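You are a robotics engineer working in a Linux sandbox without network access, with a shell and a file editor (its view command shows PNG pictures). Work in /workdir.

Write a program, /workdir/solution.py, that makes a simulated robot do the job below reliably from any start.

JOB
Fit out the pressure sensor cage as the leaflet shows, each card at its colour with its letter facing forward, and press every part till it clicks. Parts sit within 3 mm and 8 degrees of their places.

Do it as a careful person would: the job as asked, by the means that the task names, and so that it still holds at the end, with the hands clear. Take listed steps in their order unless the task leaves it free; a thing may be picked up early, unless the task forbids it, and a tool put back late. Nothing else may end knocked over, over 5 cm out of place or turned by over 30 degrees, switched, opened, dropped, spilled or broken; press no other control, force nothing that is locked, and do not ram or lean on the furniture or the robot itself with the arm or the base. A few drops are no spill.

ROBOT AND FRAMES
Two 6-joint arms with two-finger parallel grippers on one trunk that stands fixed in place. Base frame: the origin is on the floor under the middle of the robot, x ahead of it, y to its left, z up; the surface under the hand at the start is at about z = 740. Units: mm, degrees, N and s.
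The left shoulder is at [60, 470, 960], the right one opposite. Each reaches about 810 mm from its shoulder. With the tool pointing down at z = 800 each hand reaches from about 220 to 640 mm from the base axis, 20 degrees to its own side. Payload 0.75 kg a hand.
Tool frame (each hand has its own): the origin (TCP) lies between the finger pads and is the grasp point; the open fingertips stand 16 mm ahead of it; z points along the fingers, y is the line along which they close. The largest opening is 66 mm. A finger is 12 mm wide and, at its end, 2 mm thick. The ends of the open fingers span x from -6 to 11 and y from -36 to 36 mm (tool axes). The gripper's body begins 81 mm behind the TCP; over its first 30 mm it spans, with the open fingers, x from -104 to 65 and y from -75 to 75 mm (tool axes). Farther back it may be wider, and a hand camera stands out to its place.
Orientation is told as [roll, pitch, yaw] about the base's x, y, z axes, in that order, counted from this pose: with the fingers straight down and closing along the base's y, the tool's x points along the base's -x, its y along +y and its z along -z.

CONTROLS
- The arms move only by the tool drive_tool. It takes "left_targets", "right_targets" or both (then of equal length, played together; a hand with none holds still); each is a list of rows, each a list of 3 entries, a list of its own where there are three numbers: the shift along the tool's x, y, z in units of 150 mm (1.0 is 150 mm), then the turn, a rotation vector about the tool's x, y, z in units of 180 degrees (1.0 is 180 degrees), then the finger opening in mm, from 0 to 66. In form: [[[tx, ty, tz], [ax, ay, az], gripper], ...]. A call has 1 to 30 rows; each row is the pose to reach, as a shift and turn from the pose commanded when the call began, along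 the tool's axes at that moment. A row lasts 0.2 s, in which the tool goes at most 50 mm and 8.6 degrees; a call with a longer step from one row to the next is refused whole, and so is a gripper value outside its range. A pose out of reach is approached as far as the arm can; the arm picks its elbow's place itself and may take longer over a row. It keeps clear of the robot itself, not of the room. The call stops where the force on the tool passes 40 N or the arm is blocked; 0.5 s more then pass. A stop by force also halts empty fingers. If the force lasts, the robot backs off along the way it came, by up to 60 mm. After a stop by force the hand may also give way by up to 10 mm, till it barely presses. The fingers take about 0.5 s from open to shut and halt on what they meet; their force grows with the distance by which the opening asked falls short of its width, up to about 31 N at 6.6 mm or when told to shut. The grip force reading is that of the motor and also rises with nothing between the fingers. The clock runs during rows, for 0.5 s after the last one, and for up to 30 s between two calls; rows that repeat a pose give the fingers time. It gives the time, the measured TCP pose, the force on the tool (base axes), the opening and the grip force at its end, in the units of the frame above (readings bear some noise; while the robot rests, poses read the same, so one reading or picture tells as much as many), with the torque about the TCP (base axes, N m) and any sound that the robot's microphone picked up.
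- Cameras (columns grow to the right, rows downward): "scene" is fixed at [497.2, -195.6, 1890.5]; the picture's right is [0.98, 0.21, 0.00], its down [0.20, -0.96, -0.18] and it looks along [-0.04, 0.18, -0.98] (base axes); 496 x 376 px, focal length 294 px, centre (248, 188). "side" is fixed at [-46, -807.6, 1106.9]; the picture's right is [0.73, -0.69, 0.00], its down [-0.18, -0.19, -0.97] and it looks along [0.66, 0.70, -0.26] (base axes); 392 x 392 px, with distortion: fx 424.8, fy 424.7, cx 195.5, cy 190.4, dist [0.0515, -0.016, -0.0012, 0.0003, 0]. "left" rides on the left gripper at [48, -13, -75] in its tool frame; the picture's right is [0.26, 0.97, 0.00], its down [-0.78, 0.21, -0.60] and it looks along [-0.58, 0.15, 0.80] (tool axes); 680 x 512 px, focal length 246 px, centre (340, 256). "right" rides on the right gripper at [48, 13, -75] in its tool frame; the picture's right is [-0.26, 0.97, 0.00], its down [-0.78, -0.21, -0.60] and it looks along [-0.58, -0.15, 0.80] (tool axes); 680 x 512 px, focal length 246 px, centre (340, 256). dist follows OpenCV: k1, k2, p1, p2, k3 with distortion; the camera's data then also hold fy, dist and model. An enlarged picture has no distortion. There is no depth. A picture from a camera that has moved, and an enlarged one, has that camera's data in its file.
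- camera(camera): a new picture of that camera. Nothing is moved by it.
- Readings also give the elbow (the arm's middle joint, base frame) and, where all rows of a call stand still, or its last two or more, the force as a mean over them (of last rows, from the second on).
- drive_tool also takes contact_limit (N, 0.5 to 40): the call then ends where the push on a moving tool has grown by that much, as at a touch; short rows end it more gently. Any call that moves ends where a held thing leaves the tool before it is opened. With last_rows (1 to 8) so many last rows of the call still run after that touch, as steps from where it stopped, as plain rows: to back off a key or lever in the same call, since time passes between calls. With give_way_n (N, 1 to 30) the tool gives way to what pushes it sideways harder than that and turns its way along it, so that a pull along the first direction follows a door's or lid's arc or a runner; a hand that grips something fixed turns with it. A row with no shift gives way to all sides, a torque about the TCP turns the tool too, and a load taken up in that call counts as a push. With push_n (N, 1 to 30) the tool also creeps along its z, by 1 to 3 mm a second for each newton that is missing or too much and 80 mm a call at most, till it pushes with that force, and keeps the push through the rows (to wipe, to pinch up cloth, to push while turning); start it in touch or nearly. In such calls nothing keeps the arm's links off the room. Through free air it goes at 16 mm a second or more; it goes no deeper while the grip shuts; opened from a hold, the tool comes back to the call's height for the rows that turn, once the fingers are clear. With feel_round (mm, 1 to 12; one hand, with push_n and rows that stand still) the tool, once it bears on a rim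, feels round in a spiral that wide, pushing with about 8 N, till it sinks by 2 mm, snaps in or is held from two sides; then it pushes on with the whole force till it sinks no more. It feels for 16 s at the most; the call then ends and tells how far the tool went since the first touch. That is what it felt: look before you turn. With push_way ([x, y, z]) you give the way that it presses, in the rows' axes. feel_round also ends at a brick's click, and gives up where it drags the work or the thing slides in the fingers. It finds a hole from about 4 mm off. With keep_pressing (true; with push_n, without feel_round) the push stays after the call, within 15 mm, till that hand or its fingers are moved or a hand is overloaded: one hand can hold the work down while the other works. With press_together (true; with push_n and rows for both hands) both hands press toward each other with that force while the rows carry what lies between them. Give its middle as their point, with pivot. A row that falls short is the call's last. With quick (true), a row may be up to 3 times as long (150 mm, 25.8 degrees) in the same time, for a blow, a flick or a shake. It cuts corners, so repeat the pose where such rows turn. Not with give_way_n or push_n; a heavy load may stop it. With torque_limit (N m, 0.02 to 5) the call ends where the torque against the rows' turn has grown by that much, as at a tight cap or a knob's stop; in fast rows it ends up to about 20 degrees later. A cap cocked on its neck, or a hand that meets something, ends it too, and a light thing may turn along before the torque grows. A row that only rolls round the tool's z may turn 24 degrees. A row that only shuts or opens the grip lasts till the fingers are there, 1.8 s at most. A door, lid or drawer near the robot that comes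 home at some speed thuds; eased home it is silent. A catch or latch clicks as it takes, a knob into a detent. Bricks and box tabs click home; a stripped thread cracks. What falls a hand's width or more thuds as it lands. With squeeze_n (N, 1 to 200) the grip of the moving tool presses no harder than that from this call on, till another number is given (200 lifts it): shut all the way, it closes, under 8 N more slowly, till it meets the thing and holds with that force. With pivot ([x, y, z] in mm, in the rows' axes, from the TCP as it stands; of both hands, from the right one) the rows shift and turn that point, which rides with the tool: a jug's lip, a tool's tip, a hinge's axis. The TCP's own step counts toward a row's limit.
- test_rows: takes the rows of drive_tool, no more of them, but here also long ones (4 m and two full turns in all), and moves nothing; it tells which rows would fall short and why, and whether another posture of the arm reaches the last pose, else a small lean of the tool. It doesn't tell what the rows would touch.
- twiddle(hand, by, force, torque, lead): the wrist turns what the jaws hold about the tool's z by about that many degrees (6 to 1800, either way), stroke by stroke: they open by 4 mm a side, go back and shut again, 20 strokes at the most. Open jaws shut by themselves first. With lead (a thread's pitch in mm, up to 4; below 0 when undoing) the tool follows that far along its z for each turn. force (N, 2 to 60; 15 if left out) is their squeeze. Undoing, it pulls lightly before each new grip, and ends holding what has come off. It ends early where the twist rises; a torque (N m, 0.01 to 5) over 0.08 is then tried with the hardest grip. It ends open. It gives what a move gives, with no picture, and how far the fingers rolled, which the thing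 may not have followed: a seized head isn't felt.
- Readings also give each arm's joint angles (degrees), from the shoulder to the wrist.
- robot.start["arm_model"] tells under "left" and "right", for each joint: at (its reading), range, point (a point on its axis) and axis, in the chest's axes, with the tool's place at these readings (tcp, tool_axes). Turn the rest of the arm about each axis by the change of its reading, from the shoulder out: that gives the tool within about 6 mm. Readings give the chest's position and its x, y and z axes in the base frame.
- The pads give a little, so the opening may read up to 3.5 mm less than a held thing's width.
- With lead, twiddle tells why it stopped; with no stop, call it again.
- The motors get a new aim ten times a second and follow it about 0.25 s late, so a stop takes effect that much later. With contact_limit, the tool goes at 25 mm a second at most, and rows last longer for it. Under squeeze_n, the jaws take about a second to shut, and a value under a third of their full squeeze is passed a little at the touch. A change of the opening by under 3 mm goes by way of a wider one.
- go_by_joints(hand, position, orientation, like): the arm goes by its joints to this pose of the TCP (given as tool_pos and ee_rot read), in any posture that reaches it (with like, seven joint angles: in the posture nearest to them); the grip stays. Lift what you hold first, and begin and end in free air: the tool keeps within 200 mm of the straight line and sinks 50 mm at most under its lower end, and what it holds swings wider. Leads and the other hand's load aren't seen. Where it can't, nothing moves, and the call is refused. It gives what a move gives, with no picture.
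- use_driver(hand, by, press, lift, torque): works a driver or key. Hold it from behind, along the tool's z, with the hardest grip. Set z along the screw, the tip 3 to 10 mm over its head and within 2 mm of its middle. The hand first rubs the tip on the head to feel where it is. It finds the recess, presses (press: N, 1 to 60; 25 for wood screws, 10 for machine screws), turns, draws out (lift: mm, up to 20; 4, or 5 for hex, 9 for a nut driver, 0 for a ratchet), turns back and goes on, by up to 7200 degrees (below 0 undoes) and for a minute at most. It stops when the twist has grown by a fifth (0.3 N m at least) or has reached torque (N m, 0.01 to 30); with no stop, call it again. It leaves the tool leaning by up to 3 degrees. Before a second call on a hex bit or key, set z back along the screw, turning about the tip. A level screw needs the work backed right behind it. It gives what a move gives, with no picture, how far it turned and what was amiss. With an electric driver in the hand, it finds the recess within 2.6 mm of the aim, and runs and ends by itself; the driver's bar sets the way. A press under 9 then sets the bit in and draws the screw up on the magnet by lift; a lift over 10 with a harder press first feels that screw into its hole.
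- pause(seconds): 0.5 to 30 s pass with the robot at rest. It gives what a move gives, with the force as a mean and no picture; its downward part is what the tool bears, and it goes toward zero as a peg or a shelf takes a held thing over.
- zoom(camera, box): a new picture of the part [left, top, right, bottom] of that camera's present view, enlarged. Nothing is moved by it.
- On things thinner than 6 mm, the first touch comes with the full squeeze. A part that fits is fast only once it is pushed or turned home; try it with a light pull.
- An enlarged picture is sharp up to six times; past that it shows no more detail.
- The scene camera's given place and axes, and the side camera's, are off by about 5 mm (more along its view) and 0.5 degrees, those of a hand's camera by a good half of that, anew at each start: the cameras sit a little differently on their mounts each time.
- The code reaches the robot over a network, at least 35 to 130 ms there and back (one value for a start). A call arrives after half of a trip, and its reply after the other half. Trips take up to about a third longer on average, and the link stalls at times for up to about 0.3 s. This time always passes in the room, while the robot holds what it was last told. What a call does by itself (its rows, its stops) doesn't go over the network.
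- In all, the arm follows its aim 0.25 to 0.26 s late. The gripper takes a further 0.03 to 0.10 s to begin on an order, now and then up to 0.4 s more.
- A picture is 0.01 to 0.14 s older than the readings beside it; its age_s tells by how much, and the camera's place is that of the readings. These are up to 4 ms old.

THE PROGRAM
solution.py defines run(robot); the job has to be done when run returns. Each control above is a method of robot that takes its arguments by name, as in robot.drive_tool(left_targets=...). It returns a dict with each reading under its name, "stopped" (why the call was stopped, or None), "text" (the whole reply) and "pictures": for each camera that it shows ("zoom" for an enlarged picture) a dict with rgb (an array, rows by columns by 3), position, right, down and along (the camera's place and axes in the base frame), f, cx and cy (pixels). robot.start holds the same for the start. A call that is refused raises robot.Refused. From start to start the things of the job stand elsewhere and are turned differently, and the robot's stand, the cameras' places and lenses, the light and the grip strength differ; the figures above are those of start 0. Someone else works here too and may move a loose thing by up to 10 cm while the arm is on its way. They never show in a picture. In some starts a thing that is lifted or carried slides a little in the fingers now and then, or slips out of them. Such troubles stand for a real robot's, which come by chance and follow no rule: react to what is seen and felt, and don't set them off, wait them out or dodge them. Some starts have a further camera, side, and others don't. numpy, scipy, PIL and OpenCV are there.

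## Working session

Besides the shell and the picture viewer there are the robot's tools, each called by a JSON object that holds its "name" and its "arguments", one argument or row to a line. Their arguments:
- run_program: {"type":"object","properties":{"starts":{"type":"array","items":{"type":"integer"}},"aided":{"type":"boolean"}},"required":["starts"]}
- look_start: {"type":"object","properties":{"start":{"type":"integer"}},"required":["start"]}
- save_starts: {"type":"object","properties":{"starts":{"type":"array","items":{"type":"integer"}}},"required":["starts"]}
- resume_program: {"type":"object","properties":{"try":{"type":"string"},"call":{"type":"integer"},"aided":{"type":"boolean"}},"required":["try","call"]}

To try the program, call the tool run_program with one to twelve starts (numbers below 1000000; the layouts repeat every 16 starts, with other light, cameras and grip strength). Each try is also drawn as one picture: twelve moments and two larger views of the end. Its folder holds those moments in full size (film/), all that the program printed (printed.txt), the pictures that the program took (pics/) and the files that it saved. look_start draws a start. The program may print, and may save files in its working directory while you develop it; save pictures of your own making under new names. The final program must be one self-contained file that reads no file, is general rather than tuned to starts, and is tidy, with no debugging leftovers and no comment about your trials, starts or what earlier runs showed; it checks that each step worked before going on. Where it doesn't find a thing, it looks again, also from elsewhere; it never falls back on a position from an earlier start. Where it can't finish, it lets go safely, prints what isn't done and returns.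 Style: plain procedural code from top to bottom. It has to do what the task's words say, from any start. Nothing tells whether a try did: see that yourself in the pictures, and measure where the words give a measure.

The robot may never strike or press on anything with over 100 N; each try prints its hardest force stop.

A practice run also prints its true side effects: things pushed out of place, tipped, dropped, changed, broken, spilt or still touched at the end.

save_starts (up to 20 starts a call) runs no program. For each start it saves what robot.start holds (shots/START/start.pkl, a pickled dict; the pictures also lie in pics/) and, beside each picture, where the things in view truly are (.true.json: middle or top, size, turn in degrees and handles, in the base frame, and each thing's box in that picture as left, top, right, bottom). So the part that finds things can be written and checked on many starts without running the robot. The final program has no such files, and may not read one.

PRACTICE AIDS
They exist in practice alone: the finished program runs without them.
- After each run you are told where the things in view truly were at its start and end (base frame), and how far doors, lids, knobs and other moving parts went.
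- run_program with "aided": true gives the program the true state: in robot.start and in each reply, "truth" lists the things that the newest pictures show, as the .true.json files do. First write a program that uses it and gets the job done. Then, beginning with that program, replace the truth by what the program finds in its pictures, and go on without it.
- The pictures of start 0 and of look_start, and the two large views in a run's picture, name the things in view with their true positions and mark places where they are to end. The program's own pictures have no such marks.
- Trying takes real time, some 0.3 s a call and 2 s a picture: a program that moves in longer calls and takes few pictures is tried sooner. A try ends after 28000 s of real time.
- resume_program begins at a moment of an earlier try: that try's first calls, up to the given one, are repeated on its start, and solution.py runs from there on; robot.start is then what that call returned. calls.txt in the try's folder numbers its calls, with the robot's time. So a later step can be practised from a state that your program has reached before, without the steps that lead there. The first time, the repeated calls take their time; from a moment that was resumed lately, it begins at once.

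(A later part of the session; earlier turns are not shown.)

```bash
cd /workdir; wc -l src/*.py; ls runs | tail -20
```

```text
   68 src/10_geom.py
  145 src/20_model.py
  137 src/30_vision.py
  187 src/40_parts.py
  236 src/50_arm.py
  111 src/55_room.py
  166 src/60_look.py
  265 src/65_find.py
  116 src/70_plan.py
  178 src/80_handle.py
  190 src/85_fit.py
  116 src/88_cage.py
   75 src/90_job.py
 1990 total
030_start72
030_start73
030_start74
030_start75
030_start76
030_start77
030_start78
030_start79
031_start89
031_start90
032_start80
032_start81
032_start82
032_start83
032_start84
032_start85
032_start86
032_start87
032_start92
032_start95
```

```bash
cd /workdir; cat src/10_geom.py src/20_model.py src/40_parts.py
```

```text
import re
from functools import lru_cache
from itertools import groupby, product
from types import SimpleNamespace

import cv2
import numpy as np
from scipy.optimize import least_squares
from scipy.spatial import ConvexHull
from scipy.spatial.transform import Rotation

# ---------------------------------------------------------------- poses
# A pose is a 4 x 4 matrix; lengths are in mm and angles in degrees.

X, Y, Z = np.eye(3)
DOWN = np.diag([-1.0, 1.0, -1.0])  # tool axes with the fingers straight down
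inv = np.linalg.inv
norm = np.linalg.norm


def unit(v):
    v = np.asarray(v, float)
    return v / np.maximum(norm(v, axis=-1, keepdims=True), 1e-9)


def turn(vector):
    return Rotation.from_rotvec(vector, degrees=True).as_matrix()


def turn_of(R):
    return Rotation.from_matrix(R[:3, :3]).as_rotvec(degrees=True)


def pose(p=(0, 0, 0), R=None):
    T = np.eye(4)
    T[:3, 3] = p
    if R is not None:
        T[:3, :3] = R
    return T


def flat_pose(x, y, z, yaw=0.0):
    return pose((x, y, z), turn(Z * yaw))


def yaw_of(T):
    return np.degrees(np.arctan2(T[1, 0], T[0, 0]))


def apply(T, points):
    return np.asarray(points, float) @ T[:3, :3].T + T[:3, 3]


def from_six(d):
    return pose(d[:3], turn(d[3:6]))


def to_six(T):
    return np.r_[T[:3, 3], turn_of(T)]


def angle_between(a, b):
    return np.degrees(np.arccos(np.clip(np.sum(unit(a) * unit(b), -1), -1, 1)))


def wrap(angle, period=360.0):
    return (angle + period / 2) % period - period / 2


# ---------------------------------------------------------------- shape models
# A model holds solids (for hiding) and sample points on its edges (for fitting).
# Each sample is a row: point, tangent, the two faces' normals, rounding, hue, weight.

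PLAIN = np.zeros(3)


def hue_of(rgb):
    v = np.log(np.asarray(rgb, float) + 25)
    return unit(v - v.mean())


def edge_rows(points, tangent, n1, n2, rounding=0.0, hue=PLAIN, weight=1.0):
    count = len(points)
    parts = [points, tangent, n1, n2, [rounding], hue, [weight]]
    return np.hstack([np.broadcast_to(np.asarray(a, float), (count, np.shape(a)[-1])) for a in parts])


def line_rows(a, b, n1, n2, spacing, **look):
    a, b = np.asarray(a, float), np.asarray(b, float)
    count = max(2, int(round(norm(b - a) / spacing)))
    t = (np.arange(count)[:, None] + 0.5) / count
    return edge_rows(a + t * (b - a), unit(b - a), n1, n2, **look)


def ring_rows(x, y, z, radius, up, spacing, flat=False, **look):
    a = np.linspace(0, 2 * np.pi, max(12, int(2 * np.pi * radius / spacing)), endpoint=False)
    out = np.stack([np.cos(a), np.sin(a), 0 * a], 1)
    rounding = look.get("rounding", 0.0)
    points = [x, y, z - up * rounding] + (radius - rounding) * out
    return edge_rows(points, np.cross(Z, out), up * Z, out * (1e-3 if flat else 1), **look)


def new_model(spacing):
    return {"spacing": spacing, "boxes": [], "tubes": [], "rows": [], "marks": []}


def add_box(model, xs, ys, zs, rounding=0.0, edges=True, **look):
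    lo, hi = np.sort(np.array([xs, ys, zs], float), 1).T
    model["boxes"].append((lo, hi, rounding))
    for k in range(3 if edges else 0):
        i, j = (k + 1) % 3, (k + 2) % 3
        for si in (-1, 1):
            for sj in (-1, 1):
                a, b = lo + rounding, hi - rounding
                a[i] = b[i] = b[i] if si > 0 else a[i]
                a[j] = b[j] = b[j] if sj > 0 else a[j]
                n1, n2 = si * np.eye(3)[i], sj * np.eye(3)[j]
                model["rows"].append(line_rows(a, b, n1, n2, model["spacing"], rounding=rounding, **look))


def add_tube(model, x, y, zs, radii, rounding=0.0, **look):
    radii = np.broadcast_to(radii, 2)
    model["tubes"].append((x, y, *zs, *radii, rounding, look))
    for z, radius, up in zip(zs, radii, (-1, 1)):
        model["rows"].append(ring_rows(x, y, z, radius, up, model["spacing"], rounding=rounding, **look))


def add_label(model, centre, u, v, **look):
    """A flat rectangle with half sides u and v that faces along u x v."""
    centre, u, v = (np.asarray(a, float) for a in (centre, u, v))
    face = unit(np.cross(u, v))
    for out, along in ((u, v), (-u, v), (v, u), (-v, u)):
        ends = centre + out - along, centre + out + along
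        model["marks"].append(line_rows(*ends, face, 1e-3 * unit(out), model["spacing"], **look))


def add_spot(model, x, y, z, radius, up=1, **look):
    model["marks"].append(ring_rows(x, y, z, radius, up, model["spacing"], flat=True, **look))


def distances(model, points):
    """How far each point is from the model's solids (below 0 inside them)."""
    nearest = np.full(len(points), np.inf)
    excesses = [np.maximum(lo - points, points - hi) for lo, hi, _ in model["boxes"]]
    for x, y, z0, z1, r0, r1, _, _ in model["tubes"]:
        z = points[:, 2]
        radial = norm(points[:, :2] - (x, y), axis=1) - np.interp(z, (z0, z1), (r0, r1))
        excesses.append(np.c_[radial, np.maximum(z0 - z, z - z1)])
    for excess in excesses:
        nearest = np.minimum(nearest, norm(np.maximum(excess, 0), axis=1) + np.minimum(excess.max(1), 0))
    return nearest


def finish_model(model):
    """Drops the edges that are buried or lie flush with a neighbour."""
    rows = np.vstack(model["rows"])
    n1, n2 = rows[:, 6:9], rows[:, 9:12]
    corner = rows[:, :3] + rows[:, 12:13] * (n1 + n2)
    filled = sum(distances(model, corner + 0.3 * (a * n1 + b * n2)) < 0 for a in (-1, 1) for b in (-1, 1))
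    model["rows"] = np.vstack([rows[(filled <= 1) | (filled == 3)]] + model["marks"])
    model["corners"] = corner
    extremes = np.vstack([corner] + [box[:2] for box in model["boxes"]])
    model["bounds"], model["radius"] = np.array([extremes.min(0), extremes.max(0)]), norm(extremes, axis=1).max()
    return model


def hidden_by(model, points, eye):
    """Which points the model's solids hide from the eye (all in the model's frame)."""
    ray = eye - points
    ray[np.abs(ray) < 1e-9] = 1e-9
    hit = np.zeros(len(points), bool)
    for lo, hi, rounding in model["boxes"]:
        slack = 0.12 + 0.32 * rounding
        a, b = (lo + slack - points) / ray, (hi - slack - points) / ray
        hit |= np.maximum(np.minimum(a, b).max(1), 0) < np.minimum(np.maximum(a, b).min(1), 1)
    for x, y, z0, z1, r0, r1, rounding, _ in model["tubes"]:
        slack = 0.12 + 0.32 * rounding
        a, b = (z0 + slack - points[:, 2]) / ray[:, 2], (z1 - slack - points[:, 2]) / ray[:, 2]
        first, last = np.maximum(np.minimum(a, b), 0), np.minimum(np.maximum(a, b), 1)
        start, way = points[:, :2] - (x, y), ray[:, :2]
        t = np.clip(-np.sum(start * way, 1) / np.sum(way * way, 1), first, last)
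        hit |= (first < last) & (norm(start + t[:, None] * way, axis=1) < min(r0, r1) - slack)
    return hit


def outline(model, eye):
    """The edges that face the eye: points, outward directions, hues and weights."""
    rows = [model["rows"]]
    for x, y, z0, z1, r0, r1, rounding, look in model["tubes"]:
        to_eye = eye[:2] - (x, y)
        slope = (r1 - r0) / (z1 - z0)
        cosine = (r0 + slope * (eye[2] - z0)) / max(norm(to_eye), 1e-6)
        for side in (-1, 1) if abs(cosine) < 0.95 else ():
            a = np.arctan2(to_eye[1], to_eye[0]) + side * np.arccos(cosine)
            out = np.array([np.cos(a), np.sin(a), 0])
            ends = [x, y, z0 + rounding] + r0 * out, [x, y, z1 - rounding] + r1 * out
            rows.append(line_rows(*ends, unit(eye - ends[0]), out, model["spacing"], **look))
    rows = np.vstack(rows)
    points, tangent, n1, n2 = (rows[:, k:k + 3] for k in (0, 3, 6, 9))
    view = unit(eye - points)
    face1, face2 = np.sum(n1 * view, 1), np.sum(n2 * view, 1)
    flat = norm(n2, axis=1) < 0.5
    crease = (np.minimum(face1, face2) > 0.02) & ~flat
    out = unit(np.cross(tangent, view))
    out *= np.where(np.sum(out * np.where(flat[:, None], n2, n1 + n2), 1) < 0, -1, 1)[:, None]
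    points = points + rows[:, 12:13] * np.where(crease[:, None], unit(n1 + n2), out)
    hue = np.where(crease[:, None], 0, rows[:, 13:16])
    weight = rows[:, 16] * np.where(crease, 0.6 / (1 + rows[:, 12]), 1)
    seen = np.where(flat, face1 > 0.15, np.maximum(face1, face2) > 0.05)
    seen &= (np.abs(np.sum(tangent * view, 1)) < 0.97) & (weight > 0)
    seen[seen] = ~hidden_by(model, points[seen] + 0.3 * view[seen], eye)
    return points[seen], out[seen], hue[seen], weight[seen]


# ---------------------------------------------------------------- the things of the job

RGB = {"red": (190, 40, 35), "yellow": (220, 180, 25), "green": (35, 140, 65), "blue": (30, 70, 185),
       "orange": (215, 95, 30), "purple": (105, 50, 150), "board": (70, 105, 140), "brass": (170, 130, 55)}
# What the colours look like from above, beside a table of grey 140.
SHADE = {"red": (129, 35, 32), "yellow": (163, 136, 31), "green": (33, 94, 52), "blue": (33, 62, 138),
         "orange": (180, 92, 45), "purple": (92, 58, 135), "board": (66, 88, 114), "black": (34, 36, 40),
         "white": (195, 199, 207), "grey": (100, 107, 122)}
HUE = {name: hue_of(rgb) for name, rgb in RGB.items()}
DARK, BRIGHT = -np.ones(3) / 2.6, np.ones(3) / 2.6


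@lru_cache(maxsize=None)
def finger_model(opening):
    """Both fingers in the tool frame, as stacked boxes that hide what lies behind them."""
    model = new_model(2.0)
    for side in (-1, 1):
        def across(*ys):
            return side * (opening / 2 + np.array(ys))
        for z in np.arange(16.0, -58, -5.3):
            back = 20.5 - z
            add_box(model, (-2 - 0.365 * back, 9 + 0.2 * back), across(0.1 * back - 0.9, min(2.4 + 0.445 * back, 27)),
                    (z - 5.6, z), edges=False)
        add_box(model, (10, 25), across(4.5, 27), (-59, -38), edges=False)
        add_box(model, (10, 28.5), across(5, 27), (-57, -44), edges=False)
        add_box(model, (-22, 22), across(5, 28), (-80, -57), edges=False)
    return model


# The cage's frame: on the table under the plate's middle, x toward its back, y to the left.
SLOT_X, PLATE_TOP, RACK_TOP = 7.3, 14.0, 34.8
SLOT_Y = {"red": 70.05, "yellow": 37.05, "green": 4.0, "blue": -29.0, "black": -66.05}
PIN_X, PIN_Y, COLLAR_TOP, PIN_TOP = -16.9, 93.0, 39.8, 51.5
SOCKET_Y, SOCKET_TOP, HOLDER_TOP = 120.2, 25.7, 31.3
CARD_TOP, NIPPLE_X, BOARD_TOP = 66.0, 12.0, 8.0


def cage_model():
    model = new_model(3.5)
    add_box(model, (-55.2, 55.2), (-140, 140), (0.5, PLATE_TOP), rounding=1.4)
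    rack = (PLATE_TOP, RACK_TOP)
    add_box(model, (-33, -27.5), (-100, 100), rack)
    add_box(model, (42.4, 48.1), (-100, 100), rack)
    ends = [100]
    for name, y in SLOT_Y.items():
        half = 13.75 if name == "black" else 9.75
        ends += [y + half, y - half]
        add_label(model, (-44.3, y, PLATE_TOP + 0.1), 8.15 * X, (half + 1.1) * Y, hue=HUE.get(name, DARK), weight=1.5)
        for side in (-1, 1):
            strip = [(x, y + 4 * side, PLATE_TOP + 0.1) for x in (-16, 30)]
            model["marks"].append(line_rows(*strip, Z, 1e-3 * side * Y, 3.5, hue=DARK, weight=0.5))
    for wall in np.reshape(ends + [-100], (6, 2)):
        add_box(model, (-27.5, 42.4), wall, rack)
    socket = (PLATE_TOP, SOCKET_TOP)
    for side in (-1, 1):
        add_box(model, SLOT_X + side * np.array([16.9, 21.1]), (SOCKET_Y - 13, SOCKET_Y + 13), socket)
        add_box(model, (SLOT_X - 16.9, SLOT_X + 16.9), SOCKET_Y + side * np.array([8.75, 13]), socket)
        add_tube(model, PIN_X, side * PIN_Y, (RACK_TOP, COLLAR_TOP), 5.7, weight=0.6)
        add_tube(model, PIN_X, side * PIN_Y, (COLLAR_TOP, PIN_TOP - 0.6), 3.0, rounding=1.0, weight=0.6)
    add_tube(model, SLOT_X, -SOCKET_Y, (PLATE_TOP, HOLDER_TOP), 10.35, hue=DARK)
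    add_spot(model, SLOT_X, -SOCKET_Y, HOLDER_TOP + 0.1, 4.6, hue=DARK)
    return finish_model(model)


def board_model(side):
    """The left board (side 1) has rails for the cards, the right one pegs and a block."""
    model = new_model(5.0)
    add_box(model, (-120, 120), (-130, 130), (0, BOARD_TOP), rounding=1.0, hue=HUE["board"])
    add_label(model, (-110.5, 0, BOARD_TOP + 0.1), 6.2 * X, 55 * Y, weight=0.5)
    if side > 0:
        for y in (113, 87, 63, 37, 13, -13, -37, -63, -85, -119):
            add_box(model, (-14, 34), (y - 2, y + 2), (BOARD_TOP, 20), edges=False)
    else:
        add_box(model, (-77, -53), (-67, -43), (BOARD_TOP, 26), edges=False)
        for y in (90, 30, -30, -90):
            add_box(model, (2.5, 7.5), (y - 2.5, y + 2.5), (BOARD_TOP, 15), edges=False)
    return finish_model(model)


# The parts' frames: at the middle of the foot, with the axes that they have in the cage.


def card_model(colour):
    model = new_model(2.0)
    half, look = (13, {"hue": DARK, "rounding": 2.2}) if colour == "black" else (9, {"hue": HUE[colour], "rounding": 1.7})
    add_box(model, (-34, 34), (-half, half), (0, 26), **look)
    add_box(model, (-10, 34), (-half, half), (18, CARD_TOP), **look)
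    add_label(model, (-10.1, 0, 51), 10 * Z, 7 * Y, hue=BRIGHT)
    if colour == "black":
        add_spot(model, 2, 0, CARD_TOP + 0.3, 2, hue=HUE["green"])
        add_spot(model, 12, 0, CARD_TOP + 0.3, 2, hue=HUE["orange"])
    else:
        add_tube(model, NIPPLE_X, 0, (CARD_TOP, CARD_TOP + 8), 3, rounding=0.7)
    return finish_model(model)


def bar_model():
    model = new_model(3.0)
    add_box(model, (-7, 7), (-104, 104), (0, 8.2))
    add_box(model, (-5.8, 5.8), (-12.7, 12.7), (7.2, 33.5), rounding=2.3, hue=DARK, weight=2.0)
    for side in (-1, 1):
        add_spot(model, 0, side * PIN_Y, 8.25, 3.65)
    return finish_model(model)


@lru_cache(maxsize=None)
def filter_model():
    model = new_model(1.2)
    add_tube(model, 0, 0, (0, 11.3), 6.55)
    add_tube(model, 0, 0, (11.3, 21.6), 10.5, rounding=0.5)
    add_tube(model, 0, 0, (21.6, 24.5), (10, 2.85), weight=0.3)
    add_tube(model, 0, 0, (24.5, 27.8), 2.85, weight=0.5)
    add_tube(model, 0, 0, (27.8, 33.4), (3.45, 2.3), weight=0.5)
    return finish_model(model)


def terminal_model():
    model = new_model(1.5)
    add_box(model, (-16, 16), (-8, 8), (0, 35.7), rounding=1.6, hue=HUE["orange"])
    for x in (-9.5, 0, 9.5):
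        add_spot(model, x, 0, 36.15, 3, hue=-HUE["orange"])
    return finish_model(model)


def fuse_model():
    model = new_model(1.2)
    add_tube(model, 0, 0, (0, 16), 4, weight=0.5)
    add_tube(model, 0, 0, (16, 34), 9.5, rounding=1.0, hue=HUE["purple"])
    return finish_model(model)


def tip_model():
    """The outlines of the wide open fingers' tips, as the hand's camera sees them."""
    model = new_model(1.5)
    front, edge, rear = np.array([(8.52, 33, 15.39), (8.32, 34.79, 15.39), (-1.33, 32.83, 14.96)])
    heel, knuckle, middle = np.array([(-23.19, 38.96, -45), (15.83, 51.58, -22.4), (0, 41, -12)])
    for side in (-1, 1):
        for a, b in ((front, rear), (rear, heel), (edge, knuckle), (edge, front)):
            a, b, inner = np.array([a, b, middle]) * (1, side, 1)
            face = unit(np.array([48, 0, -75]) - a)
            out = unit(np.cross(b - a, face))
            out *= np.sign(out @ (a - inner))
            model["rows"].append(line_rows(a, b, face, 1e-3 * out, np.sqrt(norm(b - a) / 3), hue=DARK))
    return finish_model(model)


def new_thing(name, model, colour, **more):
    usual = {"pose": None, "last": np.array([400.0, 0, 740]), "sure": False, "seated": False, "side": 0,
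             "hints": [], "holds": None, "big": model["radius"] > 140, "turns": [0], "rests": [np.eye(4)]}
    return SimpleNamespace(name=name, model=model, colour=colour, **{**usual, **more})


def new_part(name, model, colour, seat, depth, force, grips, rests, turns=(0,)):
    """A part goes depth mm into its seat (cage frame) under that force, and looks the same after each of its turns.

    A grip is the point between the pads, the closing axis, the width and a cost.
    A rest is a turn from upright in which the part can lie.
    """
    rests = [pose(R=turn(v)) for v in [0 * Z] + rests]
    rests = [pose(-Z * apply(T, model["corners"])[:, 2].min()) @ T for T in rests]
    return new_thing(name, model, colour, seat=flat_pose(*seat), depth=depth, force=force, grips=grips,
                     rests=rests, turns=list(turns))


def new_parts():
    """The parts in the leaflet's order."""
    parts, round_part = [], range(0, 360, 15)
    for colour, y in SLOT_Y.items():
        thickness = 26 if colour == "black" else 18
        grips = [((8, 0, 58), Y, thickness, 0), ((12, 0, 56), X, 44, 12), ((-20, 0, 13), Z, 26, 25),
                 ((-20, 0, 13), Y, thickness, 25), ((22, 0, 16), Y, thickness, 25)]
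        parts.append(new_part(colour + " card", card_model(colour), colour, (SLOT_X, y, PLATE_TOP),
                              RACK_TOP - PLATE_TOP, 24, grips, [90 * X, -90 * X, 90 * Y]))
    grips = [((0, 0, 23), Y, 25.4, 0), ((0, 0, 23), X, 11.6, 6), ((0, 45, 4), X, 14, 25), ((0, -45, 4), X, 14, 25)]
    parts.append(new_part("lock bar", bar_model(), "black", (PIN_X, 0, COLLAR_TOP), PIN_TOP - COLLAR_TOP, 22,
                          grips, [92 * Y], (0, 180)))
    for colour in list(SLOT_Y)[:4]:
        seat = SLOT_X + NIPPLE_X, SLOT_Y[colour], PLATE_TOP + CARD_TOP
        parts.append(new_part(f"filter of the {colour} card", filter_model(), "white", seat, 8, 13,
                              [((0, 0, 16.5), Y, 21, 0)], [90 * Y], round_part))
    grips = [((0, 0, 26), Y, 16, 0), ((0, 0, 26), X, 32, 3)]
    parts.append(new_part("terminal block", terminal_model(), "orange", (SLOT_X, SOCKET_Y, PLATE_TOP),
                          SOCKET_TOP - PLATE_TOP, 17, grips, [90 * X, 90 * Y, 180 * X], (0, 180)))
    parts.append(new_part("fuse carrier", fuse_model(), "purple", (SLOT_X, -SOCKET_Y, HOLDER_TOP - 16), 16, 19,
                          [((0, 0, 26), Y, 19, 0), ((0, 0, 22), Y, 19, 4)], [90 * Y, 180 * Y], round_part))
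    return parts
```

```bash
cd /workdir; cat src/50_arm.py src/55_room.py
```

```text
# ---------------------------------------------------------------- the arms
# Joint angles here are: heading, shoulder, elbow, forearm roll, wrist pitch, wrist roll.

bot = SimpleNamespace()  # the robot, its last reading, its arms and the things on the table
TABLE = 740.0
FLANGE = np.array([-Z, Y, X]).T
MOUNT = {"left": pose((48, -13, -75), turn((-31.1826, -23.9766, 72.4309))),
         "right": pose((48, 13, -75), turn((-25.6908, -33.3787, 100.7848)))}
LENS = {"f": 246.3, "size": np.array([680, 512])}


class Trouble(Exception):
    """A step went wrong in a way that a new look and a new try may mend."""


def ask(control, **arguments):
    """Calls one of the robot's controls and counts the latches that were heard to take or to let go."""
    try:
        reply = getattr(bot.robot, control)(**arguments)
    except bot.robot.Refused as refusal:
        raise Trouble(f"{control} was refused: {refusal}") from None
    heard = " ".join(re.findall("heard:.*", reply["text"]))
    bot.clicks += len(re.findall("snap|click", heard))
    bot.pops += heard.count("pop")
    return reply


def about(axis, angle):
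    c, s = np.cos(np.radians(angle)), np.sin(np.radians(angle))
    i, j = (axis + 1) % 3, (axis + 2) % 3
    R = np.eye(3)
    R[i, i], R[i, j], R[j, i], R[j, j] = c, -s, s, c
    return R


def chain(arm, q):
    """The tool's pose at these joint angles, and a point and the direction of each joint's axis."""
    R, p, points, axes = np.eye(3), arm.shoulder, [], []
    for axis, angle, length in zip((2, 1, 1, 0, 1, 0), q, arm.links):
        points.append(p)
        axes.append(R[:, axis])
        R = R @ about(axis, angle)
        p = p + length * R[:, 0]
    return pose(p, R @ FLANGE), np.array(points), np.array(axes)


def tool_of(arm, q):
    return chain(arm, q)[0]


def joints_of(arm, T):
    """The joint angles for a pose, or for each of many."""
    _, upper, fore, _, _, hand = arm.links
    d = T[..., :3, 3] - hand * T[..., :3, 2] - arm.shoulder
    span, heading = norm(d, axis=-1), np.arctan2(d[..., 1], d[..., 0])
    elbow = np.arccos(np.clip((span ** 2 - upper ** 2 - fore ** 2) / (2 * upper * fore), -1, 1))
    lift = -np.arcsin(d[..., 2] / span) - np.arctan2(fore * np.sin(elbow), upper + fore * np.cos(elbow))
    W = Rotation.from_euler("zy", -np.stack([heading, lift + elbow], -1)).as_matrix() @ T[..., :3, :3] @ FLANGE.T
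    wrist = (np.arctan2(W[..., 1, 0], -W[..., 2, 0]), np.arccos(np.clip(W[..., 0, 0], -1, 1)),
             np.arctan2(W[..., 0, 1], W[..., 0, 2]))
    return np.degrees(np.stack([heading, lift, elbow, *wrist], -1))


def jacobian(arm, q, point):
    """Shift of the point (mm) and turn of the tool (degrees) for a degree of each joint."""
    _, points, axes = chain(arm, q)
    return np.c_[np.radians(np.cross(axes, point - points)), axes].T


def new_arm(name, start):
    spec = start["arm_model"][name]
    points = np.array(spec["point"] + [spec["tcp"]])[[1, 3, 5, 7]]
    upper, fore, hand = norm(np.diff(points, axis=0), axis=1)
    stop = spec["range"][1][1] - spec["at"][1] - np.degrees(np.arcsin((points[1] - points[0])[2] / upper))
    chest = pose(start["chest position"], np.transpose(start["chest axes"]))
    arm = SimpleNamespace(name=name, shoulder=apply(chest, points[0]), links=(0, upper, fore, 0, 0, hand), stop=stop,
                          mount=MOUNT[name], error=np.zeros(18), sights=[], sag=SAG.copy(), slack=np.zeros(6),
                          opening=66.0, held=None, hold=None, width=0.0, origin=None, clicks=0)
    arm.aim = read_joints(arm)
    return arm


def sensed(arm, key):
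    return np.array(bot.reading[f"{arm.name}_{key}"])


def gap_of(arm):
    return float(sensed(arm, "gripper_width"))


def read_joints(arm):
    R = Rotation.from_euler("xyz", sensed(arm, "ee_rot"), degrees=True).as_matrix() @ DOWN
    return joints_of(arm, pose(sensed(arm, "tool_pos"), R))


def true_tool(arm, q, error=None):
    """Where the tool really is at these readings; the error holds joint, shoulder and tool offsets."""
    joints, base, tool = np.reshape(arm.error if error is None else error, (3, 6))
    return pose(arm.shoulder) @ from_six(base) @ pose(-arm.shoulder) @ tool_of(arm, q + joints) @ from_six(tool)


def joints_for(arm, T):
    joints, base, tool = arm.error.reshape(3, 6)
    back = pose(arm.shoulder) @ inv(from_six(base)) @ pose(-arm.shoulder)
    return joints_of(arm, back @ T @ inv(from_six(tool))) - joints


def tool_pose(arm):
    return true_tool(arm, read_joints(arm))


# ---------------------------------------------------------------- moving
# A joint's aim leads the joint by its sag, which is learnt, and by the slack taken up in its dead band.

PLAY = np.array([0.24, 0.6, 0.2, 0.08, 0.12, 0.18])  # half of each dead band
SAG, SAG_RANGE = np.array([(0.0, -0.6, -0.3, 0.0, 0.0, 0.0), (0.7, 1.3, 1.2, 0.8, 0.8, 0.9)])
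STIFFNESS = np.array([1.0, 4.0, 2.6, 1.0, 1.15, 0.2])  # N m for a degree


def touching(arm):
    """Whether the hand feels more force than the joints' friction accounts for."""
    force = sensed(arm, "wrist_force")
    return force[2] > 6 or norm(force) > 12.5


def learn_sag(arm):
    """Reads the sag of a hand at rest; beyond its range, it is the robot's own aim that has changed."""
    seen = arm.sag + 0.8 * (arm.aim - read_joints(arm) - arm.slack - arm.sag)
    arm.sag = np.clip(seen, SAG - SAG_RANGE, SAG + SAG_RANGE)
    arm.aim = arm.aim - (seen - arm.sag)


def drive(arm, aims, free=True, **options):
    """Runs the joints' aims as rows and tells whether all of them ran.

    With free, nothing should hold the hand back, so that the sag can be read from where it ends.
    """
    path = [arm.aim]
    for aim in aims:
        step = to_six(inv(tool_of(arm, path[-1])) @ tool_of(arm, aim))
        path += list(np.linspace(path[-1], aim, 2 + int(max(norm(step[:3]) / 44, norm(step[3:]) / 7.5)))[1:])
    while len(path) > 1:
        start = inv(tool_of(arm, path[0]))
        steps = np.array([to_six(start @ tool_of(arm, q)) for q in path[1:31]])
        count = int(np.sum(np.cumprod(norm(steps[:, 3:], axis=1) < 160)))
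        rows = [[list(d[:3] / 150), list(d[3:] / 180), float(arm.opening)] for d in steps[:count]]
        bot.reading = ask("drive_tool", **{arm.name + "_targets": rows}, **options)
        for change in np.diff(path[:count + 1], axis=0):
            arm.slack = np.clip(arm.slack + change, -PLAY, PLAY)
        path = path[count:]
        arm.aim = path[0]
        cut_short = bot.reading["stopped"] or "out of reach" in bot.reading["text"]
        if cut_short:
            arm.aim, arm.slack = read_joints(arm) + arm.sag, np.zeros(6)
        if arm.held is not None and gap_of(arm) < arm.width - 5:
            raise Trouble(f"the {arm.held.name} slipped")
        if free and bot.reading["stopped"]:
            raise Trouble(f"the {arm.name} hand was stopped on its way")
        if cut_short:
            return False
    if free and not touching(arm):
        learn_sag(arm)
    return True


def aim_for(arm, q, change):
    return q + arm.sag + np.clip(change / 0.08, -1, 1) * PLAY


def between(arm, q, goal, part):
    """Joint angles on the way from q to the goal, with the tool on a straight line."""
    start, end = tool_of(arm, q)[:3, 3], tool_of(arm, goal)[:3, 3]
    return joints_of(arm, pose(start + part * (end - start), tool_of(arm, q + part * (goal - q))[:3, :3]))


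def move(arm, *poses, speed=190, rest=1, **options):
    """Takes the tool through the poses in straight lines (speed in mm a second)."""
    aims, q = [], read_joints(arm)
    for T in poses:
        goal = joints_for(arm, T)
        length = norm(tool_of(arm, goal)[:3, 3] - tool_of(arm, q)[:3, 3])
        count = int(max(length / (0.2 * speed), np.abs(goal - q).max() / 6.5)) + 1
        way = [q] + [between(arm, q, goal, k / count) for k in range(1, count)] + [goal]
        aims += [aim_for(arm, b, b - a) for a, b in zip(way, way[1:])]
        q = goal
    return drive(arm, aims + aims[-1:] * rest, **options)


def nudge(arm, T, point, **options):
    """One small step toward the pose, most exact at the point (tool frame)."""
    q, now = read_joints(arm), tool_pose(arm)
    miss = np.r_[apply(T, point) - apply(now, point), turn_of(T @ inv(now))]
    weight = np.array([6, 6, 2.5, 2, 2, 3])
    J = jacobian(arm, q + arm.error[:6], apply(now, point)) * weight[:, None]
    change = np.linalg.solve(J.T @ J + np.diag([3, 3, 3, 1, 1, 1]), J.T @ (miss * weight))
    return drive(arm, [aim_for(arm, q + change, change)], **options)


def miss_of(arm, T, point):
    return apply(tool_pose(arm), point) - apply(T, point)


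def settle(arm, T, point, across, height=1.5, tries=6):
    """Nudges till the point is within so many mm of where the pose puts it, across and in height."""
    for _ in range(tries):
        miss = miss_of(arm, T, point)
        if norm(miss[:2]) < across and abs(miss[2]) < height and norm(turn_of(T @ inv(tool_pose(arm)))) < 1.0:
            return True
        if touching(arm) or not nudge(arm, T, point):
            break
    return False


def set_opening(arm, opening, rows=2, **options):
    arm.opening = opening
    return drive(arm, [arm.aim] * rows, free=False, **options)


def push(arm, point, force):
    """Leans on the point (tool frame) with a force (N, base axes), each joint by its share."""
    q = read_joints(arm)
    torque = np.degrees(jacobian(arm, q, apply(tool_of(arm, q), point))[:3].T @ force) / 1000
    return drive(arm, [aim_for(arm, q + torque / STIFFNESS, torque)] * 2, free=False)


def arc_of(arm, point):
    """How the point (tool frame) moves for a degree of the shoulder."""
    return jacobian(arm, read_joints(arm) + arm.error[:6], apply(tool_pose(arm), point))[:3, 1]


def dip(arm, point, depth):
    """Lowers the point by the shoulder alone, along a known arc and with a few newtons at most; gives how far it sank."""
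    before, change = apply(tool_pose(arm), point)[2], np.eye(6)[1] * depth / -arc_of(arm, point)[2]
    drive(arm, [aim_for(arm, read_joints(arm) + change, change)], free=False)
    return before - apply(tool_pose(arm), point)[2]


# ---------------------------------------------------------------- room for the hand

STAND = np.array([178.0, 838.0])  # the front and the top of the robot's stand
SPAN = 596.0  # the farthest that the wrist is sent from the shoulder
BACK_OFF = 45.0  # how far behind a hold the hand comes and goes


@lru_cache(maxsize=None)
def hand_points(opening):
    """Points on the fingers, the gripper's body and its camera, in the tool frame."""
    points = []
    for back in np.r_[0:36:3.0, 36:98:7.0]:
        for x in np.linspace(-2.5 - 0.365 * min(back, 60), 9 + 0.22 * back, 4 + int(back / 12)):
            for y in (0.04 * back, min(2 + 0.445 * back, 28)):
                points += [(x, side * (opening / 2 + y), 16 - back) for side in (-1, 1)]
    for xs, ys, zs in (((-112, -30), (-45, 45), (-111, -81)), ((-30, 65), (-75, 75), (-111, -81)),
                       ((30, 66), (-32, 32), (-81, -66)), ((-45, 45), (-45, 45), (-215, -160))):
        for x in np.linspace(*xs, 7):
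            points += [(x, y, z) for y in np.linspace(*ys, 9) for z in zs]
    return np.array(points)


@lru_cache(maxsize=None)
def swept_points(opening):
    """The hand's points, and those of its body where it stands before it comes at a thing."""
    points = hand_points(opening)
    return np.vstack([points, points[points[:, 2] < -80][::2] - BACK_OFF * Z])


def gap_to_things(points, ignored=()):
    """The least distance of the points from the things, up to 40 mm.

    The fitted lock bar, which a touch can lever off, counts as nearer than it is.
    """
    least, low, high = 40.0, points.min(0), points.max(0)
    for thing in (t for t in bot.things if t.pose is not None and not any(t is i for i in ignored)):
        model, T, berth = thing.model, thing.pose, 4 * (thing is bot.bar and thing.seated)
        if norm(np.clip(T[:3, 3], low, high) - T[:3, 3]) < model["radius"] + least + berth:
            local, (first, last) = (points - T[:3, 3]) @ T[:3, :3], model["bounds"]
            near = local[np.all((local > first - least - berth) & (local < last + least + berth), 1)]
            least = min(least, distances(model, near).min() - berth) if len(near) else least
    return least


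def gap_to_stand(points):
    return norm(np.maximum(points[:, ::2] - STAND, 0), axis=1).min()


def room_for(points, ignored=()):
    return min(points[:, 2].min() - TABLE, gap_to_stand(points), gap_to_things(points, ignored))


def room_at(arm, T, points, ignored):
    """The room for the points (tool frame) at this pose; the robot shuns its stand by the pose that it reads."""
    room = room_for(apply(T, points), ignored)
    return room if T[0, 3] > 430 else min(room, gap_to_stand(apply(tool_of(arm, joints_for(arm, T) + SAG), points)))


def carried_points(arm, opening):
    """The points of the hand, opened at least so far, and those of what it holds."""
    points = hand_points(round(max(opening, gap_of(arm))))
    return points if arm.held is None else np.vstack([points, apply(arm.hold, arm.held.model["corners"][::2])])


def wrist_of(arm, T):
    """Where the pose puts the wrist, from the shoulder."""
    _, base, tool = arm.error.reshape(3, 6)
    wrist = np.radians(np.cross(tool[3:], Z)) * arm.links[5] - tool[:3] - arm.links[5] * Z
    return T[..., :3, 3] + T[..., :3, :3] @ wrist - arm.shoulder - base[:3]


def span_of(arm, T):
    """How far the pose stretches the arm; low down it counts for more, as the shoulder meets its stop."""
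    wrist = wrist_of(arm, T)
    span = norm(wrist, axis=-1)
    bend = np.radians(0.8 - arm.stop - arm.error[1]) - np.arcsin(wrist[..., 2] / span)
    return span + np.maximum(SPAN - sum(arm.links[1:3]) * np.cos(np.maximum(bend, 0)), 0)


def within_reach(arm, T):
    """Pulls the pose in toward the shoulder where the arm is too short for it."""
    return pose(-unit(wrist_of(arm, T)) * max(0, span_of(arm, T) - SPAN)) @ T


def travel(arm, T, opening=0, **options):
    """Goes to the pose by the lowest arch that keeps the hand and its load clear; a new opening is taken once it is up."""
    points, now = carried_points(arm, opening), tool_pose(arm)
    lowest = [apply(end, points)[:, 2].min() for end in (now, T)]
    for level in TABLE + np.array([0, 25, 45, 65, 90, 115, 140, 170, 210]):
        ends = [pose(Z * max(0, level - low)) @ end for end, low in zip((now, T), lowest)]
        ends = [within_reach(arm, end) if level > low else end for end, low in zip(ends, lowest)]
        q, goal = (joints_for(arm, end) for end in ends)
        count = 2 + int(norm(ends[0][:3, 3] - ends[1][:3, 3]) / 18 + np.abs(goal - q).max() / 8)
        way = (true_tool(arm, between(arm, q, goal, part)) for part in np.linspace(0, 1, count))
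        if all(room_at(arm, place, points, [arm.held]) > 16 for place in way):
            break
    arch = [end for end, low in zip(ends, lowest) if level > low]
    if opening > arm.opening and level > lowest[0]:
        move(arm, arch.pop(0), rest=0)
    arm.opening = opening or arm.opening
    return move(arm, *arch, T, **options)


def make_way_for(working):
    """Parks each arm but this one beside the stand."""
    for arm in bot.arms:
        home = pose(arm.shoulder * (0, 1.1, 0) + (220, 0, 980), DOWN)
        if arm is not working and norm(tool_pose(arm)[:3, 3] - home[:3, 3]) > 40:
            travel(arm, home, rest=0)
```

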